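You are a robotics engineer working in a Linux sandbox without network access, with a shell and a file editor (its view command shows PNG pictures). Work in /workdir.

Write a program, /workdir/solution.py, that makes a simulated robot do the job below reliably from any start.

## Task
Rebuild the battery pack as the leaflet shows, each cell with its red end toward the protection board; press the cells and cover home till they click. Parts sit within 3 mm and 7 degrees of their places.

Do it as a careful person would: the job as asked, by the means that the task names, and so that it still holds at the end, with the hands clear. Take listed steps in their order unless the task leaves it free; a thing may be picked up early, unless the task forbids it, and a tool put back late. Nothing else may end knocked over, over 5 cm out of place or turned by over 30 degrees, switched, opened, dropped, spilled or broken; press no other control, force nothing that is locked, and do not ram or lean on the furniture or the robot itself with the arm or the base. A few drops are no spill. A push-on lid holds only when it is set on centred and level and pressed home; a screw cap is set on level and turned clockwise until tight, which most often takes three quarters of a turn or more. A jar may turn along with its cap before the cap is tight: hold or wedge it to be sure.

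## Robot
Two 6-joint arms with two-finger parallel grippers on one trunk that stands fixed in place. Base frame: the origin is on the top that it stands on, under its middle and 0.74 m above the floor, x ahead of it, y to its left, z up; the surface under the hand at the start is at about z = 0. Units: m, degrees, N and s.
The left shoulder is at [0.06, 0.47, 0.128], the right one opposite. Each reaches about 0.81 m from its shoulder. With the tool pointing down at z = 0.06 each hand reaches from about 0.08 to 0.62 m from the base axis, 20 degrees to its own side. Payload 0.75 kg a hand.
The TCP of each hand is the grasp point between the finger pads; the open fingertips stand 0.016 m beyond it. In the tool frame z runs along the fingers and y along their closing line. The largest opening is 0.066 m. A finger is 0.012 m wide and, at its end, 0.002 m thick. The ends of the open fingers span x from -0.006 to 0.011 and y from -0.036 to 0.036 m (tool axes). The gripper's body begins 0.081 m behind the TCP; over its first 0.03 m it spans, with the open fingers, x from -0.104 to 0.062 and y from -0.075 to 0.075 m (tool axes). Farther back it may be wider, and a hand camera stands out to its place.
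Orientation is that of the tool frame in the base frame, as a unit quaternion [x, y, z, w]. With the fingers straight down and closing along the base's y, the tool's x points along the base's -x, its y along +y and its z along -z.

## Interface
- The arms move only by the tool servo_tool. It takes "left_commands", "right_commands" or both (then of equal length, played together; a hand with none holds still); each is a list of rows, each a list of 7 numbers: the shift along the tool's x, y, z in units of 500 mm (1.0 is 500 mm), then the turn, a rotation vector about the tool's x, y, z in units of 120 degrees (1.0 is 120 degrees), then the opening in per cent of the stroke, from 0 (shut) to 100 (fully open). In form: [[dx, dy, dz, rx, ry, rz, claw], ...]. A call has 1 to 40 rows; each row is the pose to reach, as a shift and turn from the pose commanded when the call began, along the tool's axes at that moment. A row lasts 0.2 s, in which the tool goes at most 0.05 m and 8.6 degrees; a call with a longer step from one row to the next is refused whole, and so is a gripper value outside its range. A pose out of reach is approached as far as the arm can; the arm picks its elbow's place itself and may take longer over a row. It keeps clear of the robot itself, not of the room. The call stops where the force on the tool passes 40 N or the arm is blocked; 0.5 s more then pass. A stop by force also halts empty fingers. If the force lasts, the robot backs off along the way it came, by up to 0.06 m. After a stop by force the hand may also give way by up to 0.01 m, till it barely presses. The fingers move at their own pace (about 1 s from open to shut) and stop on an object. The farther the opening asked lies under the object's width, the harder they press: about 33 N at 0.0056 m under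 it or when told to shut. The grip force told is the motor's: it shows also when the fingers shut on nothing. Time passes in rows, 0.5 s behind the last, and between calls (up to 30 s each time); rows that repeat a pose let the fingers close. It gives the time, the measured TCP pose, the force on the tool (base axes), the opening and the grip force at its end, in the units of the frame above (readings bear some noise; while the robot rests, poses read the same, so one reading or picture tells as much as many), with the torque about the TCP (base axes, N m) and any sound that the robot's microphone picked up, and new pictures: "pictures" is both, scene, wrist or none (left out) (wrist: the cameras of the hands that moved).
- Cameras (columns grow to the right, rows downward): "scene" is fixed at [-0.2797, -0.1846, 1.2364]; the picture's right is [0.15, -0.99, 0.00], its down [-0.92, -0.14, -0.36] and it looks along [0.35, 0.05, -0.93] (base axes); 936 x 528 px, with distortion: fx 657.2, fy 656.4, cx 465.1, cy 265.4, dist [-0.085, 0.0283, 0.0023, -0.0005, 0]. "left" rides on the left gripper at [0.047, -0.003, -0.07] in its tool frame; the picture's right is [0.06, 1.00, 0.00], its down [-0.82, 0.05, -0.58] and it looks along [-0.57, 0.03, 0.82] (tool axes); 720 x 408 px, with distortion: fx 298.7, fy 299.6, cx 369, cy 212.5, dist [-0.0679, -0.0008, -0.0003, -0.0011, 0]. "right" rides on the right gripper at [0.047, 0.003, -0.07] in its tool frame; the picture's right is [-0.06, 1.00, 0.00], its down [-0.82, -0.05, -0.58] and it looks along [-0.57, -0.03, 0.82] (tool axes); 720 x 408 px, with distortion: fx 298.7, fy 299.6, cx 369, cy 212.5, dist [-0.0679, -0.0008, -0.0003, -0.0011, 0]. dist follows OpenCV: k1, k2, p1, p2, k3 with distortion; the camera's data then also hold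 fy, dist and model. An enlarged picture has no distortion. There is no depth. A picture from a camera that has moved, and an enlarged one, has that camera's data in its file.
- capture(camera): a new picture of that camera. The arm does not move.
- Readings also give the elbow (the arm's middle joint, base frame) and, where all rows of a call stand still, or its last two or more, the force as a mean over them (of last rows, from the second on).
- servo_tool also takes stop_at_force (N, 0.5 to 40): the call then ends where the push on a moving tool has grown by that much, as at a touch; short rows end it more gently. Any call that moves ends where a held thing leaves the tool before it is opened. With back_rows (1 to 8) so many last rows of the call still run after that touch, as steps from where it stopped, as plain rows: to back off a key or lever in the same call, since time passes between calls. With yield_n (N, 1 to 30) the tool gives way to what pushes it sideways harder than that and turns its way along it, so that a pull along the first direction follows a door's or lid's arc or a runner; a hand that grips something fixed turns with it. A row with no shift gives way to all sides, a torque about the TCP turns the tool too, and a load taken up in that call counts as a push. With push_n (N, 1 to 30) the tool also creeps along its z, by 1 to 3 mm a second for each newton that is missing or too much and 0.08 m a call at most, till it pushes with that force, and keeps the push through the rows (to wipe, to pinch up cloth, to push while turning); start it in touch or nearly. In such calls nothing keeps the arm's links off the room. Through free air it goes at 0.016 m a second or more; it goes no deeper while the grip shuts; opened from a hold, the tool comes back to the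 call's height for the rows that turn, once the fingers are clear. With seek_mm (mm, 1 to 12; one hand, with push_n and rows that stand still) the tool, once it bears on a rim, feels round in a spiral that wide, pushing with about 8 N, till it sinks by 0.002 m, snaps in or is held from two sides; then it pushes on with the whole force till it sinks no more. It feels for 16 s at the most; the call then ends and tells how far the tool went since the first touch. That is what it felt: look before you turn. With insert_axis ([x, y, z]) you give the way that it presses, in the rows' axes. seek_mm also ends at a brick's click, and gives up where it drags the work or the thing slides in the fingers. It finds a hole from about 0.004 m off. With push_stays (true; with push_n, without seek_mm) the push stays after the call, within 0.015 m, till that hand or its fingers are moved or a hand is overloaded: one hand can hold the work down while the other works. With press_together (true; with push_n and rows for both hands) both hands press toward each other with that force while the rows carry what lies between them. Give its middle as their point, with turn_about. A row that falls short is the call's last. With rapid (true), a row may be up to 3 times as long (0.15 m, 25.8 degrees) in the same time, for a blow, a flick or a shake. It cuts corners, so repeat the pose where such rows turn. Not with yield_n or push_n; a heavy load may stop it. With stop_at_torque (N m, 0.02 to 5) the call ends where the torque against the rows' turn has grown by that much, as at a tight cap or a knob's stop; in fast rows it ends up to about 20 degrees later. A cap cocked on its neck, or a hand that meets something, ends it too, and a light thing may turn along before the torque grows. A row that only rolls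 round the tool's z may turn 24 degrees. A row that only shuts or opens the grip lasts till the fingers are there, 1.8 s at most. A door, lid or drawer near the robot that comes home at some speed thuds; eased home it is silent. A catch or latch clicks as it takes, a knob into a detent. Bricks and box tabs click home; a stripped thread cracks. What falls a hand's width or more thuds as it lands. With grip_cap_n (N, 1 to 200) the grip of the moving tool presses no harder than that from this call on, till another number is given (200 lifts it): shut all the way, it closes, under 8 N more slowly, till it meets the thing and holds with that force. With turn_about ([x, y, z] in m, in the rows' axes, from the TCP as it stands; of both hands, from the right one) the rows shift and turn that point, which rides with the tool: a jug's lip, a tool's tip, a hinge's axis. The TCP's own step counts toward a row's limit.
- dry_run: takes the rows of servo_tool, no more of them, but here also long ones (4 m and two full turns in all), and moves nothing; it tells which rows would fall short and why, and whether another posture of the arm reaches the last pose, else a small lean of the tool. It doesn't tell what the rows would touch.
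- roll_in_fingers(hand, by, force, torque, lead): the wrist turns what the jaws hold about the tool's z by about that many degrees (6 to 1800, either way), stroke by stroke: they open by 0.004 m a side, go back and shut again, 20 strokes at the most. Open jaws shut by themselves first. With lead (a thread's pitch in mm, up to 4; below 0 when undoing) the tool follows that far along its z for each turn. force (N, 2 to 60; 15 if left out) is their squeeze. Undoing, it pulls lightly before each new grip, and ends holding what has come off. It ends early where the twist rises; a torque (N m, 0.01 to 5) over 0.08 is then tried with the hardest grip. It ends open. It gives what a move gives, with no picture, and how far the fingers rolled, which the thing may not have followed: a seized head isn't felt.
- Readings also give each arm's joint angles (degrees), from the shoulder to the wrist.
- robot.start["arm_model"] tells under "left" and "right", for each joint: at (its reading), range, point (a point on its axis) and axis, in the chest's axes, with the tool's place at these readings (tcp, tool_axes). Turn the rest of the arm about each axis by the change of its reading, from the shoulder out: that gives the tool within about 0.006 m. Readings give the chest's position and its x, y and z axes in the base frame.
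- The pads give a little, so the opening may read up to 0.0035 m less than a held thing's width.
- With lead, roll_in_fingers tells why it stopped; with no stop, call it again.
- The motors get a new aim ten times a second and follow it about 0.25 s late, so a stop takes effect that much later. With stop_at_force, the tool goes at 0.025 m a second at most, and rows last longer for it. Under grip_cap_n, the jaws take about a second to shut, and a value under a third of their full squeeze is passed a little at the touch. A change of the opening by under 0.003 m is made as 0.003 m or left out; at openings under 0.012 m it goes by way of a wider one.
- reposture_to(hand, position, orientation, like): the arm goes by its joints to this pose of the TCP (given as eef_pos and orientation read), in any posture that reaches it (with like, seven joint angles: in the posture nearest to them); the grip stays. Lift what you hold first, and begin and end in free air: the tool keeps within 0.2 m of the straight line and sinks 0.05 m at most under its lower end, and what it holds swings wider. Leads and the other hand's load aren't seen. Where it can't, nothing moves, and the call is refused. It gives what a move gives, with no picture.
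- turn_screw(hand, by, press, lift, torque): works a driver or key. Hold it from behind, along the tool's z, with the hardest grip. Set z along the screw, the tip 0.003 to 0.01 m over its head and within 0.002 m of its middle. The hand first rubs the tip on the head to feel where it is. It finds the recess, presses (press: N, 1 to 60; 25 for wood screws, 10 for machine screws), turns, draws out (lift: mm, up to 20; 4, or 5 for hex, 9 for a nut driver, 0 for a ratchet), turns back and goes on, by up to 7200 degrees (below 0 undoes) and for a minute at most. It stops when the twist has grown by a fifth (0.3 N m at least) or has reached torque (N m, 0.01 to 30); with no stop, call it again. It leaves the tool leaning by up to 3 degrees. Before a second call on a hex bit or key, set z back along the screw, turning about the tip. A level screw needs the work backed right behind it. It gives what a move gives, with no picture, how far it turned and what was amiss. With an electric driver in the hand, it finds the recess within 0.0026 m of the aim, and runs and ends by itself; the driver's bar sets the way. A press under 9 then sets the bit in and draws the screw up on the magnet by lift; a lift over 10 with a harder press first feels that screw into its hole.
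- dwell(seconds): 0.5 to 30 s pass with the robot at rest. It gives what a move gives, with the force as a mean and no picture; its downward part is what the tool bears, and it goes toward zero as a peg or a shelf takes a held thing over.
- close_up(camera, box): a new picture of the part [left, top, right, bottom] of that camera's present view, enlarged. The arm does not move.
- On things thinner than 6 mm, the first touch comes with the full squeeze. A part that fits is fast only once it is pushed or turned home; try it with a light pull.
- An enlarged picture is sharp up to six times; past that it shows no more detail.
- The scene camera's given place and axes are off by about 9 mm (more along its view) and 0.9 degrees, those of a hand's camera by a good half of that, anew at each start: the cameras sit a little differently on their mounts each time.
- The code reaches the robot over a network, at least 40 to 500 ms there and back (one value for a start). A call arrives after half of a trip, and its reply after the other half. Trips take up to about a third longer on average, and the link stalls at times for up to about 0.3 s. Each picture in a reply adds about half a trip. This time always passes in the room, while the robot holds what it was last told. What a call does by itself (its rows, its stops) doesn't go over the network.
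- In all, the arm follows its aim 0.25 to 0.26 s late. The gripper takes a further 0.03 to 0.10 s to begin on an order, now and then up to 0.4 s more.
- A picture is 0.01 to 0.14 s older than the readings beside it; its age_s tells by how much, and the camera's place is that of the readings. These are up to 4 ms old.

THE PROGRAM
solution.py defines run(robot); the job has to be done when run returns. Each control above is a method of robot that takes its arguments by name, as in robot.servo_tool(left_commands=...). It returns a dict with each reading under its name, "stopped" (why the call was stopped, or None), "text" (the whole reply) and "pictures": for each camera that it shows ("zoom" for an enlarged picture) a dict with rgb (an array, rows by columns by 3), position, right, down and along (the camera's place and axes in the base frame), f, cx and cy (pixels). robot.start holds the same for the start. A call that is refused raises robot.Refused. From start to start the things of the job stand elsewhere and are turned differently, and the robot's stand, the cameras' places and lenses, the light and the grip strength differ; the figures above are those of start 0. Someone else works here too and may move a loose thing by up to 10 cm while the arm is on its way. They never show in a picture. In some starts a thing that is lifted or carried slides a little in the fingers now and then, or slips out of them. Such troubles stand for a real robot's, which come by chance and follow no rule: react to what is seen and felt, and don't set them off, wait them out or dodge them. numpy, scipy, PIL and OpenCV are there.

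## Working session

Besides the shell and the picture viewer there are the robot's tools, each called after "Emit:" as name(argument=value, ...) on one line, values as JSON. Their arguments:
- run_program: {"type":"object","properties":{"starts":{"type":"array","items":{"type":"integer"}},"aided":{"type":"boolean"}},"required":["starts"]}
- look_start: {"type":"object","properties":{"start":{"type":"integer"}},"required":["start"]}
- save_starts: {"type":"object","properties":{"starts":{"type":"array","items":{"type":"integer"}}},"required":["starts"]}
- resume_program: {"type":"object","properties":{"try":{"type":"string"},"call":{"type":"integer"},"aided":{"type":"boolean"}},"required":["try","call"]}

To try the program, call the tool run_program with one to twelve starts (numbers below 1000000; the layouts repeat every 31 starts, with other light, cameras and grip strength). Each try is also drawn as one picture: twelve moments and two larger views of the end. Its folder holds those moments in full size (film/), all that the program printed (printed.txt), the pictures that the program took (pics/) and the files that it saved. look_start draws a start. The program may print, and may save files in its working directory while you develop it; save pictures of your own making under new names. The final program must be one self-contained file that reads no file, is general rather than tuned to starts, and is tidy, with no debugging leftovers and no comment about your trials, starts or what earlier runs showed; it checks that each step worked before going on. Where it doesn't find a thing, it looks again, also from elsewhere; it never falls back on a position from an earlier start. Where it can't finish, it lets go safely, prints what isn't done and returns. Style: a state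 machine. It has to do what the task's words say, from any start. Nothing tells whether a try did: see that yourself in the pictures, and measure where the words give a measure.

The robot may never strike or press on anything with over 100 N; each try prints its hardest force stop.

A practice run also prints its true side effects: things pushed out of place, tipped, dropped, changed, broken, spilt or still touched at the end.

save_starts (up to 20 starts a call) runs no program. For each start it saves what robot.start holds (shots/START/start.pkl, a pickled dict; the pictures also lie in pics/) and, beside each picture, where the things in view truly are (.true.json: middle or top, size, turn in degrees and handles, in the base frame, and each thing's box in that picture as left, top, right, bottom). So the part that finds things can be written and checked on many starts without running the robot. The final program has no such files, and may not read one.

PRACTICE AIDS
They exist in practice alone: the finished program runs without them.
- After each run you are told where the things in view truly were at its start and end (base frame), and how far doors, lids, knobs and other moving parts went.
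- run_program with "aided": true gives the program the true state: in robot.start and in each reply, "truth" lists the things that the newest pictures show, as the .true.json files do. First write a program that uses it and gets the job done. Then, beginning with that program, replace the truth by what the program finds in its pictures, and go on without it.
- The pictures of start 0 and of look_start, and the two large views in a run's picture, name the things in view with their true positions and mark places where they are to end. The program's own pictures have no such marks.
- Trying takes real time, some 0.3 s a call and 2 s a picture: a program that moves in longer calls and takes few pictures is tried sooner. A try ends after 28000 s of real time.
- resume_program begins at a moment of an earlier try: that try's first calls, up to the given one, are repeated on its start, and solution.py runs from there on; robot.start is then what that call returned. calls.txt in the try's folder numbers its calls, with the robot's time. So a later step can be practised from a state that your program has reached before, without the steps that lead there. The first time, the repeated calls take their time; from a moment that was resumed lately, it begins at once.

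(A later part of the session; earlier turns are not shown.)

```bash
    height, eye, parts = kind.rest + 3, camera[:3, 3], []
    for _, T in hunt(view, camera, kind.solids[:2], area, height, grain, np.arange(0, 360, angle), count):
        T = pose((eye - T[:3, 3]) * (kind.rest + floor(T[:3, 3]) - height) / (eye[2] - height)) @ T
        fit = fit_outline([view], kind.solids, inv(camera) @ T, [6, 6, depth, 0.5, depth, 6], [4, 3, 2, 1.5], blinds,
                          spacing=2)
        if convincing(fit, kind):
            parts.append(Part(kind, camera @ fit.T))
    return parts


def refine_part(view, camera, part, blinds):
    """A part's pose from a close picture, or None if it isn't near where it was thought to be."""
    kind, fits = part.kind, []
    for lifts in ((-4, 0, 4), (8, 12, 16, 20), (-8, -12)):
        T = slide(view, kind.solids, inv(camera) @ part.T, (12, 12), (-8, -4, 0, 4, 8), lifts, 2, blinds)
        fits.append(fit_outline([view], kind.solids, T, [6, 6, 6, 0.5 if kind.round else 6, 6, 6], [4, 3, 2, 1, 1, 0.7],
                                blinds, spacing=3))
        if fits[-1].support > 0.7:
            break
    fits = [fit for fit in fits if convincing(fit, kind)]
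    return camera @ max(fits, key=lambda fit: fit.support).T if fits else None


def refine_held(view, arm, kind, held):
    """A held part's pose in the tool's frame, where it may have slid or swung between the fingers; or None."""
    solids, blinds, fits = BODIES[kind], arm.blinds(), []
    for swing in (None, 0, -12, 12, -25, 25):
        T = inv(arm.mount) @ pose(TIP, turn(EY, swing or 0)) @ pose(-TIP) @ held
        if swing is not None:
            T = slide(view, solids, T, (14, 2), (0,), (-8, -4, 0, 4), 2, blinds)
        fits.append(fit_outline([view], solids, T, [4, 2, 4, 0.5 if kind.round else 4, 6, 3], [3, 2, 1.5, 1, 0.7],
                                blinds, spacing=3))
        if fits[-1].good(0.7):
            break
    best = max(fits, key=lambda fit: fit.support)
    return arm.mount @ best.T if best.good(0.45) else None


def fit_shell(view, arm, placed=(), search=0, load=()):
    """The shell in a hand's picture, looked for up to 'search' mm from where the arm's readings put it."""
    solids = SHELL + [solid.at(part.T) for part in placed for solid in BODIES[part.kind]]
    camera, blinds = arm.camera(), arm.blinds() + list(load)
    ray = camera[:3, :3] @ (0, -0.4, 1)
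    pivot = np.array([np.clip(camera[0, 3] + ray[0] * (15 - camera[2, 3]) / ray[2], -110, 110), 0, 15])
    if not search:
        return fit_outline([view], solids, inv(camera), [2] * 3 + [0.6] * 3, [3, 2, 1.5, 1, 1], blinds, pivot)
    T = slide(view, solids, inv(camera), (search, search), (-4, 0, 4), np.linspace(-1, 1, 5) * min(search / 2, 16), 3.0,
              blinds, pivot)
    return fit_outline([view], solids, T, [15] * 3 + [5] * 3, [8, 8, 6, 4, 2, 1, 1], blinds, pivot, 5)


def fit_fingertips(views, arm):
    """The middle between the fingertips in the camera's frame, or None."""
    solids = fingers(arm.width)
    T = slide(views[-1], solids, inv(arm.mount), (13.5, 13.5), (0,), np.arange(-14, 14.1, 2), 1.5, pivot=TIP)
    fit = fit_outline(views, solids, T, [5, 5, 5, 0.3, 0.3, 0.5], [3, 2, 1, 0.7], pivot=TIP, spacing=2)
    return move(fit.T, TIP) if fit.good(0.4) else None


def sits(view, camera, seat, blinds):
    """Whether a picture shows a part of the right kind, the right way round, in a seat."""
    home = inv(camera) @ seat.poses[0]
    fit = fit_outline([view], BODIES[seat.kind], home, [2, 2, 1.5, 2, 2, 2], [2, 1.5, 1, 1], blinds, spacing=2)
    distance, angle = gap(home, fit.T)
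    return fit.good(0.55) and distance < 3 and angle < 5
EOF
cat > src/70_job.py <<'EOF'


# ---------------------------------------------------------------- the job, as a state machine

PARK = (270, 480, 250)  # in the base frame, to the arm's own side
SHELL_AREA = ((100, 450), (-220, 220))  # in the base frame
LEAFLET_AREA, TRAY_AREA = ((-150, 180), (110, 270)), ((-480, -330), (-10, 220))
# Views of the shell for calibrating: fingertips' x and height, yaw, pitch and lean, mirrored for the left arm.
CALIBRATION_VIEWS = ((70, 95, 0, 0, 0), (70, 60, 0, 0, -15), (20, 55, 0, -18, 0), (95, 60, 0, 12, 8),
                     (30, 60, 180, 0, 0), (60, 80, 180, 10, 12), (50, 70, 45, 0, 0))
PUSHES = (8, 14, 20, 27, 34)  # newtons, asked one after the other till the click
MOST_TRIES, MOST_STEPS = 8, 400


class Job:
    """Each state is a method that returns the next state, or None at the end."""

    def __init__(self, robot):
        self.robot = robot
        self.arms = [Arm(robot, side) for side in ("right", "left")]
        self.bench = Bench(self.arms)
        self.calibration = self.scene = None
        self.uncalibrated = list(self.arms)
        self.ghosts = []  # parts that the scene camera showed, but that a hand's camera didn't find
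        self.plan = self.way = None
        self.hold = None  # the tool's pose in the frame of the part that it holds
        self.shell = np.eye(4)  # the shell's pose as the working hand last saw it
        self.trouble = "it took too many steps"

    def run(self):
        state = self.begin
        for _ in range(MOST_STEPS):
            try:
                state = state()
            except self.robot.Refused as refusal:
                state = self.recover if self.scene is not None else self.give_up(f"a call was refused: {refusal}")
            if state is None:
                return
        self.finish()

    # ------------------------------------------------------------ moving about

    def parking(self, arm):
        return arm.base @ pose(np.multiply(PARK, (1, -arm.sign, 1)), DOWN)

    def route(self, arm, T):
        load = np.zeros((0, 3))
        if self.hold is not None and arm is self.plan.arm:
            load = move(inv(self.hold), self.plan.part.kind.points)
        return self.bench.route(arm, arm.solve(T), load)

    def park(self, *arms):
        for arm in arms:
            if not arm.parked:
                arm.opening = STROKE if arm.width > STROKE - 2 else arm.opening
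                path = self.route(arm, self.parking(arm))
                arm.parked = path is not None and arm.sweep(path)
        return all(arm.parked for arm in arms)

    def travel(self, arm, T, then=()):
        """Takes a hand to a pose, if the robot will let it go there and on through further poses."""
        if not self.park(*[other for other in self.arms if other is not arm]):
            return False
        path = self.route(arm, T)
        if path is None or not arm.reaches(np.vstack([path, *[arm.solve(further) for further in then]])):
            self.bench.barred.append((arm, T))
            return False
        arm.parked = False
        return arm.sweep(path)

    def holding(self):
        return self.hold is not None and -4.5 < self.plan.arm.width - self.plan.width < 4

    def let_go(self):
        """Opens the fingers a little and takes them up and away."""
        arm, self.hold = self.plan.arm, None
        arm.grip(min(self.plan.width + SLACK, STROKE))
        arm.glide(raised(arm.tool(), 30))

    def look_at(self, point, distance, frame=None):
        """Brings a hand's camera over a point; gives the arm and its picture."""
        arm, T = self.bench.vantage(np.array(point, float), distance)
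        if arm is not None:
            arm.opening = STROKE
        return (arm, arm.look(frame)) if arm is not None and self.travel(arm, T) else (None, None)

    # ------------------------------------------------------------ finding out where things are

    def begin(self):
        """Takes both hands out of the view and finds the shell, which all other places are measured from."""
        for arm in self.arms:
            arm.parked = arm.glide(raised(arm.tool(), 20), self.parking(arm), pace=25)
        told = View.of(self.robot.start["pictures"]["scene"]).told
        for margin in (150, 400):
            frame = area_corners(np.add(SHELL_AREA, (-margin, margin)))
            view = close_up(self.robot, "scene", move(inv(told), frame))
            shell = find_shell(view, view.told, np.add(SHELL_AREA, (150 - margin, margin - 150)))
            if shell is not None:
                self.scene = inv(shell)
                found = view.told @ shell
                flat = pose((*found[:2, 3], 0), turn(EZ, heading(found[:3, 0])))
                self.calibration = Calibration(self.arms, inv(flat))
                return self.survey
        return self.give_up("the shell was not found")

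    def note(self, view, camera, area, blinds=(), depth=1.0, ignore=()):
        """Adds the missing parts that a picture shows to those known."""
        for kind in SEARCH:
            missing = self.missing(kind)
            for part in find_parts(view, camera, kind, area, 12, blinds, depth) if missing else ():
                taken = [solid for other in self.bench.loose + self.bench.placed() + list(ignore)
                         if other.kind is kind or kind is PCBS for solid in other.bulk()]
                taken += [solid for solids in self.bench.fixtures.values() for solid in solids]
                column = part.T[:3, 3] + np.outer(np.arange(-10, 11, 5), EZ)
                if self.missing(kind) and all(solid.depth(column).min() > 0 for solid in taken):
                    self.bench.loose.append(part)

    def missing(self, kind):
        return self.bench.wanted(kind) - sum(part.kind is kind for part in self.bench.loose)

    def survey(self):
        """Finds the leaflet, the tray and the loose parts with the scene camera."""
        self.park(*self.arms)
        if len(self.bench.fixtures) < 2:
            frame = np.vstack([block(*LEAFLET_AREA, (0, 300)).corners * (2, 1.3, 1), area_corners(TRAY_AREA) * 1.2])
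            view = close_up(self.robot, "scene", move(inv(self.scene), frame))
            for name, face, solids, area in (("leaflet", LEAFLET_FACE, LEAFLET, LEAFLET_AREA),
                                             ("tray", TRAY[:1], TRAY, TRAY_AREA)):
                T = find_fixture(view, self.scene, face, area)
                if T is not None:
                    self.bench.fixtures[name] = [solid.at(T) for solid in solids]
        self.bench.loose = []
        self.note(close_up(self.robot, "scene", move(inv(self.scene), area_corners(TABLE))), self.scene, TABLE,
                  ignore=self.ghosts)
        return self.calibrate if self.uncalibrated else self.search

    def calibrate(self):
        """Lets one hand look at the shell from several sides, to learn where its fingers and camera truly are."""
        arm, views, sights = self.uncalibrated[0], [], 0
        arm.opening = STROKE
        for x, z, yaw, pitch, lean in CALIBRATION_VIEWS:
            shifts = np.arange(-30, 121, 15)
            poses = np.array([hand((arm.sign * (x + shift), 0, z), yaw + 90 - 90 * arm.sign, pitch, arm.sign * lean + more)
                              for more in (0, -10 * arm.sign, 10 * arm.sign) for shift in shifts])
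            costs = np.concatenate([(shifts / 30) ** 2 + extra for extra in (0, 3, 3)])
            _, T = self.bench.cheapest(poses, costs, STROKE, [arm])
            if sights == 5 or T is None or not self.travel(arm, T):
                continue
            views.append(arm.look())
            if arm not in self.calibration.tips or len(views) == 4:
                self.calibration.add_tip(arm, fit_fingertips(views, arm))
            fit = fit_shell(views[-1], arm, search=12 if sights else 54)
            if fit.good(0.6, 150):
                self.calibration.add(arm, fit)
                sights += 1
        if sights < 3 or arm not in self.calibration.tips:
            return self.give_up(f"the {arm.side} hand could not make out the shell")
        self.uncalibrated.pop(0)
        return self.calibrate if self.uncalibrated else self.search

    def search(self):
        """Looks with the hands' cameras for parts that the scene camera didn't show, first round the mast."""
        mast = self.arms[0].base[:2, 3]
        stations = product(*[np.arange(low + 70, high, 140) for low, high in TABLE])
        for x, y in sorted(stations, key=lambda station: np.linalg.norm(station - mast - (0, 100))):
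            if not any(self.missing(kind) for kind in SEARCH):
                break
            arm, view = self.look_at((x, y, 10), 260)
            if view is not None:
                self.note(view, arm.camera(), ((x - 180, x + 180), (y - 180, y + 180)), arm.blinds(), 4.0)
        return self.choose

    # ------------------------------------------------------------ bringing one part to its seat

    def choose(self):
        """Picks the next part, its seat, the arm and the grip."""
        if all(seat.filled for seat in self.bench.seats):
            return self.finish
        plans = self.bench.plans()
        if not plans:
            return self.retry(next(seat for seat in self.bench.seats if not seat.filled), self.survey)
        self.plan = plans[0]
        if not np.isfinite(self.plan.cost):
            return self.give_up(f"no hand can take the {self.plan.part.kind.name}")
        return self.retry(self.plan.seat, self.inspect if self.plan.part.kind is COVERS else self.approach)

    def retry(self, seat, state):
        seat.tries += 1
        return state if seat.tries <= MOST_TRIES else self.give_up(f"the {seat.name} took too many tries")

    def inspect(self):
        """Makes sure that all sits right under the cover, and sights the shell from where the cover will hide it."""
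        plan = self.plan
        arm, view = plan.arm, None
        arm.opening = STROKE
        if self.travel(arm, plan.seat.ways[0, 0] @ inv(plan.part.T) @ plan.grasp):
            view = arm.look()
            self.sight_shell(view, arm)
        shell = self.shell
        for seat in self.bench.seats[:-1]:
            if view is None or not sits(view, inv(self.shell) @ arm.camera(), seat, arm.blinds()):
                arm, view = self.look_at(seat.poses[0][:3, 3], 150)
                seat.filled = view is None or sits(view, self.sight_shell(view, arm), seat, arm.blinds())
        self.shell = shell
        return self.approach if all(seat.filled for seat in self.bench.seats[:-1]) else self.survey

    def sight_shell(self, view, arm, load=()):
        """Notes where a hand's picture shows the shell; gives the camera's pose in the shell's frame."""
        fit = fit_shell(view, arm, self.bench.placed(), load=load)
        if not fit.good(0.6, 100):
            fit = fit_shell(view, arm, self.bench.placed(), 9, load)
        self.shell = arm.camera() @ fit.T if fit.good(0.5, 100) else np.eye(4)
        return inv(self.shell) @ arm.camera()

    def approach(self):
        """Hovers over the part and measures it with the hand's camera."""
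        arm, part, seat = self.plan.arm, self.plan.part, self.plan.seat
        for _ in range(3):
            plan, hover = self.plan, self.plan.grasp @ pose((0, 0, -HOVER))
            arm.opening = min(plan.width + 28, STROKE)
            if not self.travel(arm, hover, (plan.grasp, raised(plan.grasp, LIFT))):
                self.bench.barred.append((arm, plan.grasp))
                return self.choose
            T = refine_part(arm.look(surround(part.T, part.kind.solids, 14)), arm.camera(), part, arm.blinds())
            if T is None:
                return self.look_around
            part.T = Part(part.kind, T).T
            self.plan = self.bench.replan(plan)
            distance, angle = gap(self.plan.grasp, plan.grasp)
            if not np.isfinite(self.plan.cost) or self.plan.arm is not arm:
                break
            if distance < 18 and angle < 20:
                return self.grasp
        return self.choose

    def look_around(self):
        """The part isn't where it was: looks for it nearby, else over the whole table."""
        arm, lost = self.plan.arm, self.plan.part
        self.bench.loose.remove(lost)
        arm.opening = STROKE
        arm.glide(raised(arm.tool(), 40))
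        area = lost.T[:2, 3:] + (-150, 150)
        self.note(arm.look(), arm.camera(), area, arm.blinds(), 6.0)
        if not self.missing(lost.kind):
            return self.choose
        self.ghosts.append(lost)
        return self.survey

    def grasp(self):
        """Closes the fingers on the part and lifts it."""
        plan, arm = self.plan, self.plan.arm
        near = plan.grasp @ pose((0, 0, -20))
        arm.opening = min(plan.width + SLACK, STROKE)
        arm.glide(near)
        arm.settle(near, 1.0, 1.5)
        arm.glide(plan.grasp, pace=5)
        if gap(arm.tool(), plan.grasp)[0] < 6:
            arm.settle(plan.grasp, 1.5, 1.0, 2, 2)
            arm.grip(0)
            held = inv(arm.tool()) @ plan.part.T
            held[1, 3] = 0
            self.take(held)
        if not self.holding():
            self.let_go()
            return self.choose
        self.bench.loose.remove(plan.part)
        arm.glide(raised(arm.tool(), LIFT))
        return self.carry

    def take(self, held):
        self.hold = inv(unrolled(held, -EZ) if self.plan.part.kind.round else held)

    def best_way(self):
        plan = self.plan
        costs = self.bench.layings(plan.seat, self.hold[None], np.array([plan.width]))[plan.arm][:, 0]
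        return plan.seat.ways[costs.argmin()] if np.isfinite(costs.min()) else None

    def carry(self):
        """Brings the part over its seat, and measures both the part in the fingers and the shell."""
        plan, arm, kind = self.plan, self.plan.arm, self.plan.part.kind
        for _ in range(3):
            self.way = self.best_way()
            if not self.holding() or self.way is None or not self.travel(arm, self.way[0] @ self.hold):
                break
            view = arm.look(surround(arm.tool() @ inv(self.hold), kind.solids, 22))
            held = refine_held(view, arm, kind, inv(self.hold))
            if held is None:
                break
            self.take(held)
            if kind is not COVERS:
                self.sight_shell(view, arm, [solid.at(inv(arm.mount) @ held) for solid in kind.solids])
            self.way = self.best_way()
            if self.way is not None and gap(arm.tool(), self.way[0] @ self.hold)[1] < 20:
                return self.lay
        return self.recover

    def lay(self):
        """Lowers the part into its seat and lets go."""
        seat, arm = self.plan.seat, self.plan.arm
        goals = self.shell @ self.way @ self.hold
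        arm.clicked = False
        for goal in goals[1:seat.free]:
            arm.glide(goal, pace=4)
            arm.settle(goal, 0.7, 1.3, 0.6 if seat.kind is COVERS else 1.2, 4)
        arm.glide(*goals[seat.free:], pace=3)
        if not self.holding():
            return self.recover
        if (inv(self.shell) @ arm.tool() @ inv(self.hold) - seat.poses[0])[2, 3] > seat.proud:
            arm.glide(raised(arm.tool(), 20))
            return self.retry(seat, self.carry)
        self.let_go()
        return self.check if seat.top is None else self.press

    def press(self):
        """Pushes on the part's middle with the fingertips, harder and harder till it clicks."""
        seat, worker = self.plan.seat, self.plan.arm
        opening = 9 if seat.kind.round else 20
        angles = np.array(list(product((0, 180), (0, -8, 8, -16, 16), (0, -4, 4, -8, 8, -12, 12))))
        poses = np.array([hand((*seat.poses[0][:2, 3], seat.top + 14), *each) for each in angles])
        costs = (angles[:, 1] / 8) ** 2 + (angles[:, 2] / 4) ** 2 + (poses[:, :3, 0] @ worker.tool()[:3, 0] < 0)
        arm, T = self.bench.cheapest(poses, costs, opening, self.arms)
        if arm is None:
            return self.check
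        arm.opening, arm.clicked = opening, worker.clicked
        T = self.shell @ T if arm is worker else T
        if not self.travel(arm, raised(T, 6)):
            return self.check
        arm.glide(T, pace=4)
        arm.settle(T)
        arm.glide(raised(T, -9.5), pace=3)
        touch = arm.aim
        for push in PUSHES:
            if not arm.send([touch + arm.bear(push)] * 3):
                break
            if arm.clicked:
                arm.send([touch + arm.bear(push + 4)] * 2)
                break
        sunk = move(inv(T) @ arm.tool(), TIP)[2] - TIP[2] > 12.5
        arm.send([touch] * 2)
        arm.glide(raised(arm.tool(), 25))
        seat.filled = arm.clicked and sunk
        return self.choose if seat.filled else self.check

    def check(self):
        """Looks whether the part sits in its seat; if not, it counts as loose again."""
        seat = self.plan.seat
        part = Part(seat.kind, self.way[-1])
        self.bench.loose.append(Part(seat.kind, raised(part.T, 6)))
        arm, view = self.look_at(seat.poses[0][:3, 3], 150, surround(part.T, seat.kind.solids, 25))
        self.bench.loose.pop()
        if view is None:
            return self.survey
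        camera = self.sight_shell(view, arm, [solid.at(inv(arm.camera()) @ part.T) for solid in seat.kind.solids])
        seat.filled = sits(view, camera, seat, arm.blinds()) and (seat.top is None or self.plan.arm.clicked)
        if seat.filled:
            return self.choose
        T = refine_part(view, camera, part, arm.blinds())
        if T is None:
            return self.survey
        self.bench.loose.append(Part(seat.kind, T))
        return self.choose

    # ------------------------------------------------------------ when something has gone amiss

    def put_down(self):
        """Sets a part that is still in the fingers down on a free spot."""
        arm = self.plan.arm
        for _ in range(3):
            spot = self.bench.resting_place(self.plan, self.hold) if self.holding() else None
            if spot is not None and self.travel(arm, raised(spot, 30) @ self.hold):
                arm.glide(raised(spot, 5) @ self.hold)
                break
        if self.holding():
            arm.glide(raised(arm.tool(), -8), pace=3)
        self.let_go()

    def recover(self):
        if self.hold is not None:
            self.put_down()
        return self.survey

    def give_up(self, trouble):
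        self.trouble = trouble
        return self.finish

    def finish(self):
        """Takes the hands away and tells what is left to do."""
        if self.hold is not None:
            self.put_down()
        if self.scene is not None:
            self.park(*self.arms)
        left = [seat.name for seat in self.bench.seats if not seat.filled]
        print(f"Stopped because {self.trouble}. Not done: {', '.join(left)}." if left else "The pack is assembled.")


def run(robot):
    Job(robot).run()
EOF
python - <<'EOF'
s=open('src/50_plan.py').read()
s=s.replace('''    def cheapest(self,''','''    def replan(self, plan):
        """The best plan for the same part and seat, now that the part is known better; a grip like the last is favoured."""
        poses, costs = self.grasps(plan.part)
        change = np.abs((poses - plan.grasp)[..., :3, :] * (60, 60, 60, 1)).max((-1, -2))
        costs = {arm: cost + np.minimum(change / 12, 2) + 2 * (arm is not plan.arm) for arm, cost in costs.items()}
        kind = plan.part.kind
        return self.best(plan.part, (poses, costs), plan.seat, self.layings(plan.seat, kind.grips, kind.widths, plan.part))

    def cheapest(self,''')
open('src/50_plan.py','w').write(s)
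s=open('src/40_arm.py').read()
s=s.replace('''np.linalg.inv(np.linalg.cholesky(spread))))
''','''np.linalg.inv(np.linalg.cholesky(spread))))
        self.solve()

    def add_tip(self, arm, seen):
        if seen is not None:
            self.tips[arm] = seen
            self.solve()
''')
s=s.replace('''        self.adopt(self.x)

    def adopt''','''        self.adopt(self.x)

    def adopt''')
open('src/40_arm.py','w').write(s)
EOF
cat > dev/debug.py <<'EOF'


# ================= dev logging (not part of the final program)
import pickle as _pk, re as _re, time as _time, traceback as _tb, io as _io
np.set_printoptions(precision=1, suppress=True, linewidth=200)
_LOG, _OUT, _J, _N = [], [], [], [0]
def _p(*a): _OUT.append(' '.join(x if isinstance(x, str) else ('%.2f' % x if isinstance(x, (float, np.floating)) else str(x)) for x in a))
def _xt(r): return [l for l in r['text'].split('\n') if not _re.match(r'(left|right)_(eef_pos|orientation|ft_force|moment|gripper_width|finger_force|joint angles|elbow|mean force):|time:|chest |(left|right) joints allow', l)]
def _f(T): return '(%.1f %.1f %.1f|y%.1f p%.1f r%.1f)' % (*T[:3, 3], heading(T[:3, 0]), np.degrees(np.arcsin(T[2, 0])), np.degrees(np.arcsin(T[2, 1])))
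def _h(T): return '(%.1f %.1f %.1f|t%.0f)' % (*move(T, TIP), tilt(T))
class _Robot:
    def __init__(s, r): s.r, s.start, s.Refused, s.last = r, r.start, r.Refused, None
    def servo_tool(s, **k):
        _N[0] += 1
        try: r = s.r.servo_tool(**k)
        except s.Refused as e: _p('   REFUSED', str(e)[:200]); raise
        s.last = r; side = list(k)[0].split('_')[0]; F = np.array(r[side + '_ft_force'])
        if _xt(r) or r['stopped'] or np.linalg.norm(F) > 22: _p('   ! call', _N[0], side, r['stopped'], str(_xt(r))[:260], F)
        return r
    def dry_run(s, **k):
        _N[0] += 1; r = s.r.dry_run(**k)
        if 'short' in r['text']: _p('   dry', r['text'][:300])
        return r
    def close_up(s, **k):
        _N[0] += 1; r = s.r.close_up(**k); p = dict(r['pictures']['zoom']); p['rgb'] = cv2.imencode('.jpg', np.ascontiguousarray(p['rgb']), [1, 96, cv2.IMWRITE_JPEG_SAMPLING_FACTOR, cv2.IMWRITE_JPEG_SAMPLING_FACTOR_444])[1]
        e = dict(name=_STATE[0], camera=k['camera'], pic=p, truth=r.get('truth'), scene=_J[0].scene, base=_J[0].arms[0].base)
        for a in _J[0].arms:
            if a.side == k['camera']: e.update(q=a.q, w=a.width, tool=a.tool(), mount=a.mount, hold=_J[0].hold)
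        e['placed'] = [(x.kind.name, x.T) for x in _J[0].bench.placed()]; e['loose'] = [(x.kind.name, x.T) for x in _J[0].bench.loose]
        if _J[0].plan: e['part'] = (_J[0].plan.part.kind.name, _J[0].plan.part.T)
        _LOG.append(e); _p('   pic', len(_LOG) - 1, k['camera'], 'f%.0f' % p['f']); return r
_STATE = ['']
def _wrap_state(name):
    fn = getattr(Job, name)
    def w(s):
        _STATE[0] = name; t = _time.process_time(); _p('>', name, 'call', _N[0]); nxt = fn(s)
        if name == 'choose' and s.plan: _p('   plan', s.plan.seat.name, s.plan.arm.side, s.plan.cost, _f(s.plan.part.T), _h(s.plan.grasp), 'try', s.plan.seat.tries)
        if name in ('survey', 'search', 'look_around'): _p('   loose', *[x.kind.name[:2] + _f(x.T) for x in s.bench.loose])
        if name == 'approach' and s.plan: _p('   plan', s.plan.arm.side, s.plan.cost, _h(s.plan.grasp))
        if name == 'grasp': _p('   width', s.plan.arm.width, 'held', _f(inv(s.hold)) if s.hold is not None else None)
        if name == 'calibrate': _p('   x', s.calibration.x, 'res', np.abs(s.calibration.misses(s.calibration.x)[30:]).max())
        _SEQ.append(name); _CPU[name] = _CPU.get(name, 0) + _time.process_time() - t
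        return nxt
    setattr(Job, name, w)
_SEQ, _CPU = [], {}
for _n in 'begin survey calibrate search choose inspect approach look_around grasp carry lay press check recover finish shove'.split():
    if hasattr(Job, _n): _wrap_state(_n)
_fo = fit_outline; _FITS = []
def fit_outline(*a, **k):
    f = _fo(*a, **k); _FITS.append(f); return f
def _wrap_fn(name, show):
    fn = globals()[name]
    def w(*a, **k):
        _FITS.clear(); r = fn(*a, **k); _p('  ', name, show(r, *a), *['%.2f/%d' % (f.support, f.count) for f in _FITS[:6]]); return r
    globals()[name] = w
_o = lambda r, *a: None if r is None else _f(r)
_wrap_fn('refine_part', _o); _wrap_fn('refine_held', _o); _wrap_fn('find_fixture', _o); _wrap_fn('find_shell', _o)
_wrap_fn('fit_shell', lambda r, v, arm, *a: unstep(inv(r.hinge) @ arm.camera() @ r.T @ r.hinge) / DEGREES)
_wrap_fn('fit_fingertips', lambda r, *a: r); _wrap_fn('sits', lambda r, v, c, seat, b: '%s %s %s' % (r, seat.name, _f(c @ _FITS[-1].T)))
def _wrap_arm(name, show):
    fn = getattr(Arm, name)
    def w(s, *a, **k):
        r = fn(s, *a, **k); _p('     ', name, r, *show(s, *a)); return r
    setattr(Arm, name, w)
_F = lambda s: np.array(_J[0].robot.last[s.side + '_ft_force'])
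_wrap_arm('settle', lambda s, T, *a: (move(s.tool(), TIP) - move(T, TIP), gap(s.tool(), T)[1]))
_wrap_arm('glide', lambda s, *T: (_h(s.tool()), move(s.tool(), TIP) - move(T[-1], TIP), _F(s)))
_wrap_arm('grip', lambda s, o: (o, s.width, _h(s.tool())))
_wrap_arm('bear', lambda s, o: (o, _h(s.tool()), _F(s)))
def run(robot):
    t0 = _time.time(); j = Job(_Robot(robot)); _J.append(j)
    if 'STOP_AT' in globals(): setattr(Job, STOP_AT, lambda s: s.finish)
    try: j.run()
    except Exception: _p(_tb.format_exc()); print(_tb.format_exc()[-600:])
    finally:
        _p('cpu', str({k: round(v) for k, v in _CPU.items()}))
        open('log.txt', 'w').write('\n'.join(_OUT) + '\n'); _pk.dump(_LOG, open('log.pkl', 'wb'))
        print(''.join(x[:2] + ' ' for x in _SEQ if x not in ('grasp', 'carry', 'lay', 'approach')), len(_LOG), 'pics', _N[0], 'calls')
EOF
cat > dev/build.sh <<'EOF'
#!/bin/bash
# build.sh [final | EXTRA python line]
cd /workdir
if [ "$1" = final ]; then cat src/*.py > solution.py; else (cat src/*.py dev/debug.py; echo "$1") > solution.py; fi
python -c "import ast;ast.parse(open('/workdir/solution.py').read())" && python -m pyflakes solution.py 2>/dev/null | head
EOF
chmod +x dev/build.sh; dev/build.sh; cd dev; python plan1.py 2; cat ../runs/013_start2/calls.txt | head -5
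```

```text
2 13.6s r0/t0 r0/t0 l0/t0 l0/t0 r0/t0 r0/t0 l0/t0 r0/t0
1 1.5 s servo_tool
2 5.3 s servo_tool
3 6.9 s servo_tool
4 9.9 s servo_tool
5 12.9 s servo_tool
```

```bash
cd /workdir; ls; wc -l src/*.py dev/*.py; cat dev/build.sh; cat src/00_head.py src/10_geom.py src/15_shapes.py
```

```text
dev
pics
runs
shots
solution.py
src
start0
     7 src/00_head.py
   143 src/10_geom.py
    75 src/15_shapes.py
   258 src/20_vision.py
    74 src/30_kin.py
   183 src/40_arm.py
   266 src/50_plan.py
   111 src/60_sight.py
   397 src/70_job.py
    28 dev/ba.py
    20 dev/base.py
    78 dev/debug.py
    46 dev/exp2.py
    41 dev/exp3.py
    21 dev/exp4.py
    79 dev/exp5.py
    15 dev/exp6.py
    42 dev/explib.py
    33 dev/fing.py
    31 dev/geo1.py
    51 dev/geo2.py
    57 dev/geo3.py
    47 dev/geo4.py
    46 dev/geo5.py
    27 dev/lay.py
    11 dev/mont.py
    53 dev/old_kin.py
    24 dev/plan1.py
     6 dev/show.py
     6 dev/t1.py
     8 dev/t10.py
    15 dev/t11.py
    16 dev/t12.py
    15 dev/t13.py
    10 dev/t14.py
    32 dev/t15.py
    16 dev/t16.py
    26 dev/t2.py
    23 dev/t3.py
    24 dev/t3b.py
     6 dev/t4.py
    12 dev/t5.py
    16 dev/t6.py
    19 dev/t7.py
     5 dev/t8.py
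    22 dev/t9.py
    29 dev/xlib.py
    63 dev/xlib2.py
  2633 total
#!/bin/bash
# build.sh [final | EXTRA python line]
cd /workdir
if [ "$1" = final ]; then cat src/*.py > solution.py; else (cat src/*.py dev/debug.py; echo "$1") > solution.py; fi
python -c "import ast;ast.parse(open('/workdir/solution.py').read())" && python -m pyflakes solution.py 2>/dev/null | head
from itertools import product

import cv2
import numpy as np
from scipy import ndimage
from scipy.optimize import least_squares, linear_sum_assignment
from scipy.spatial.transform import Rotation
# ---------------------------------------------------------------- poses (millimetres, 4 x 4)

EX, EY, EZ = np.eye(3)


def unit(v):
    return np.asarray(v, float) / (np.linalg.norm(v) + 1e-12)


def rot(vector):
    """Rotation matrix of a rotation vector in radians."""
    return cv2.Rodrigues(np.asarray(vector, float).reshape(3, 1))[0]


def turn(axis, degrees):
    return rot(unit(axis) * np.radians(degrees))


def rotvec(matrix):
    return Rotation.from_matrix(matrix).as_rotvec()


def pose(place=(0, 0, 0), axes=None):
    T = np.eye(4)
    T[:3, 3] = place
    if axes is not None:
        T[:3, :3] = axes
    return T


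def inv(T):
    return pose(-T[:3, :3].T @ T[:3, 3], T[:3, :3].T)


def move(T, points):
    return np.asarray(points, float) @ T[:3, :3].T + T[:3, 3]


def step(six):
    """Pose of a shift (mm) and a rotation vector (radians)."""
    return pose(six[:3], rot(six[3:]))


def unstep(T):
    return np.r_[T[:3, 3], rotvec(T[:3, :3])]


def gap(A, B):
    """Distance in mm and angle in degrees between two poses."""
    d = unstep(inv(A) @ B)
    return np.linalg.norm(d[:3]), np.degrees(np.linalg.norm(d[3:]))


def blend(A, B, share):
    axes = A[:3, :3] @ rot(share * rotvec(A[:3, :3].T @ B[:3, :3]))
    return pose(A[:3, 3] + share * (B[:3, 3] - A[:3, 3]), axes)


def raised(T, height):
    return pose((0, 0, height)) @ T


def heading(direction):
    return np.degrees(np.arctan2(direction[1], direction[0]))


def squared(matrix):
    u, _, v = np.linalg.svd(matrix)
    return u @ v


class Solid:
    """A convex body made of rings of corners. 'tint' names the colour measure that is higher inside its outline."""

    def __init__(self, rings, tint=None, only_top=False, hollow=False):
        self.rings = rings = np.array(rings, float)
        self.tint, self.only_top, self.hollow = tint, only_top, hollow
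        self.corners = rings.reshape(-1, 3)
        self.middle = self.corners.mean(0)
        along = np.roll(rings[:-1], -1, 1) - rings[:-1]
        cap = np.cross(along[0, 0], along[0, 1])
        normals = np.vstack([cap, *np.cross(along, rings[1:] - rings[:-1]), cap])
        normals /= np.linalg.norm(normals, axis=1, keepdims=True)
        anchors = np.vstack([rings[0, 0], *rings[:-1], rings[-1, 0]])
        normals *= np.sign(((anchors - self.middle) * normals).sum(1))[:, None]
        self.normals, self.offsets = normals, (normals * anchors).sum(1)

    def at(self, T):
        return Solid(move(T, self.rings), self.tint, self.only_top, self.hollow)

    def all_edges(self):
        """Pairs of corner numbers: those round each ring, then those from ring to ring."""
        number = np.arange(len(self.corners)).reshape(self.rings.shape[:2])
        return np.vstack([np.c_[number.ravel(), np.roll(number, -1, 1).ravel()],
                          np.c_[number[:-1].ravel(), number[1:].ravel()]])

    def edges(self, eye):
        """The edges that make the outline seen from a point."""
        front = self.normals @ eye > self.offsets
        sides = front[1:-1].reshape(len(self.rings) - 1, -1)
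        bands = np.vstack([np.full_like(sides[0], front[0]), sides, np.full_like(sides[0], front[-1])])
        round_about, lengthwise = bands[1:] != bands[:-1], sides != np.roll(sides, 1, 1)
        if self.only_top:
            round_about[:-1], round_about[-1], lengthwise[:] = False, front[-1], False
        return self.all_edges()[np.r_[round_about.ravel(), lengthwise.ravel()]]

    def hides(self, eye, points, margin=0.0):
        """Whether the lines of sight from the eye to the points pass through the body."""
        room = self.offsets + margin - self.normals @ eye
        rate = (points - eye) @ self.normals.T
        rate[np.abs(rate) < 1e-9] = 1e-9
        cut = room / rate
        enter = np.where(rate < 0, cut, 0.0).max(1)
        leave = np.where(rate > 0, cut, 1.0).min(1)
        return (enter < leave) & (enter < 0.995)

    def depth(self, points):
        """How far outside (above zero) or inside (below zero) the points lie."""
        return (points @ self.normals.T - self.offsets).max(-1)


def block(x, y, z, tint=None, only_top=False, taper=(0, 0), hollow=False):
    def ring(dx, dy, height):
        return [(x[0] + dx, y[0] + dy, height), (x[1] - dx, y[0] + dy, height),
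                (x[1] - dx, y[1] - dy, height), (x[0] + dx, y[1] - dy, height)]
    return Solid([ring(0, 0, z[0]), ring(*taper, z[1])], tint, only_top, hollow)


def span(middle, size):
    return middle - size / 2, middle + size / 2


def rod(profile, tint=None, sides=36):
    """A turned body along x, from pairs of x and radius."""
    a = np.linspace(0, 2 * np.pi, sides, endpoint=False)
    return Solid([np.c_[np.full(sides, x), r * np.cos(a), r * np.sin(a)] for x, r in profile], tint)


def post(x, y, z, radius, tint=None, only_top=False, sides=20):
    """A cylinder along z."""
    a = np.linspace(0, 2 * np.pi, sides, endpoint=False)
    return Solid([np.c_[x + radius * np.cos(a), y + radius * np.sin(a), np.full(sides, end)] for end in z],
                 tint, only_top)


# ---------------------------------------------------------------- the shapes of things
# The work frame is the shell's: x toward the protection board's pegs, y toward the leaflet, z up from the table.

SIDES = (-1, 1)
SLOT_X = (56.0, -13.0, -82.0)
ROW_Y = 15.0
CRADLES = ((-150, -82), (-50, -82), (50, -82), (150, -82), (-180, 0), (-180, 75))

CELL = [rod([(-32.5, 8.1), (-31.5, 9.1), (20.5, 9.1)], "green"), rod([(20.5, 9.1), (31.5, 9.1), (32.5, 8.1)], "red")]
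PCB = [block((-22, 22), (-9, 9), (0, 1.6), "green"), block((-11, 11), (-4.85, 4.85), (1.6, 19.3), "light"),
       *[post(side * 17.5, 0, (1.6, 1.7), 2.36, "red", True) for side in SIDES]]
COVER = [block((-121, 121), (-28.9, 28.9), (0, 17.8), "dark"), block((-71, 42), (-19, 19), (17.8, 18), "light", True)]

KIT_BOARD = block((-220, 220), (-120, 120), (-20, 5), "beige", True)
JIG = [block((-136, 136), (-41.8, 41.8), (5, 14.1), "grey", True),
       block((-121.2, 121.2), (-28.7, 28.7), (14.1, 19.1), "dark", hollow=True),
       *[block(sorted((a * 121, a * 132.2)), span(b * 14.1, 15.8), (14.1, 17.7), "red") for a in SIDES for b in SIDES]]
MARKS = [block(span(x + 13.1, 9.5), span(side * ROW_Y, 9.5), (16.8, 16.9), "red", True)
         for x in SLOT_X for side in SIDES]
CONTACTS = [block(span(x + 34.6, 3.3), span(side * ROW_Y, 13.4), (16.9, 31), "red") for x in SLOT_X for side in SIDES]
SHELL = JIG + MARKS + CONTACTS
UPRIGHTS = [*CONTACTS, block((-118.2, -115), (-22, 22), (17, 32)),
            *[block(span(x + side * 23, 7), y, (17, 28.5)) for x in SLOT_X for side in SIDES
              for y in ((-28, -24.3), (-5.7, 5.7), (24.3, 28))]]
GROUND = [block((-900, 900), (-900, 900), (-50, 0)), KIT_BOARD, JIG[0], block((-133, 133), (-29, 29), (5, 19.1)),
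          block(span(185, 12), span(10, 26), (0, 11)),
          *[block(span(x + a * 24, 6), span(y + b * 8.7, 4), (0, 9.5)) for x, y in CRADLES for a in SIDES for b in SIDES]]

LEAFLET = [Solid([[(-210, y, z), (210, y, z), (210, 190, z), (-210, 190, z)] for y, z in ((0, 0), (123.5, 265))])]
LEAFLET_FACE = [Solid([[(-210, y, z), (210, y, z), (210, y + 2, z), (-210, y + 2, z)]
                       for y, z in ((0, 0), (123.5, 265))], "light")]
TRAY = [block((-135, 135), (-95, 95), (0, 40), "dark"), block((-120, 110), (-85, 85), (40, 60))]

# In the robot's base frame: the camera mast with its foot, and the feet of both arms.
ROBOT = [post(0, 0, (0, 45), 52), post(0, 0, (45, 900), 35),
         *[post(60, side * 470, (0, top), radius) for side in SIDES for top, radius in ((70, 105), (220, 65))]]

# In the tool's frame.
TIP = np.array([3.0, 0.0, 16.0])  # midway between the fingertips
STROKE = 66.0
DOWN = np.diag([-1.0, 1.0, -1.0])


def finger_ring(side, opening, up):
    """The four corners of a finger at some height over its tip."""
    back, front, inner, outer = [np.interp(up, (0, 30, 78), sizes) for sizes in (
        (-5, -15.7, -36), (5, 10.87, 25), (-0.05, 2.97, 1), (1.5, 15.34, 48))]
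    inner, outer = side * (opening / 2 + inner), side * (opening / 2 + outer)
    return TIP + [(back, inner, -up), (front, inner, -up), (front, outer, -up), (back, outer, -up)]


def fingers(opening):
    """The ends of both fingers, then their roots, which only hide things."""
    ends = [Solid([finger_ring(side, opening, up) for up in (0, 30)], "dark") for side in SIDES]
    roots = [Solid([finger_ring(side, opening, 32) + (0, 0, 6), finger_ring(side, opening, 78)]) for side in SIDES]
    return ends + roots


def hand_points(opening):
    """Points on the skin of the fingers, the camera, the gripper and the wrist; the first eight are the fingertips'."""
    rings = np.array([finger_ring(side, opening, up) for up in (0, 4, 8, 13, 19, 26, 35, 48, 62) for side in SIDES])
    middles = (rings + np.roll(rings, 1, 1))[6:] / 2
    body = [(x, y, z) for x in (-104, -60, -20, 20, 62) for y in (-75, -35, 0, 35, 75) for z in (-81, -111)
            if x in (-104, 62) or abs(y) == 75]
    camera = [(x, y, -55) for x in (30, 70) for y in (-22, 22)]
    wrist = [post(0, 0, (-230, -160), 50, sides=6).corners]
    return np.vstack([*rings, *middles, body, camera, *wrist])


def hand(tip, yaw, pitch=0.0, lean=0.0):
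    """The tool's pose with the fingertips at a place: pitched about their closing line, leaning across it."""
    axes = turn(EZ, yaw) @ turn(EX, lean) @ turn(EY, pitch) @ DOWN
    return pose(np.array(tip, float) - axes @ TIP, axes)
```

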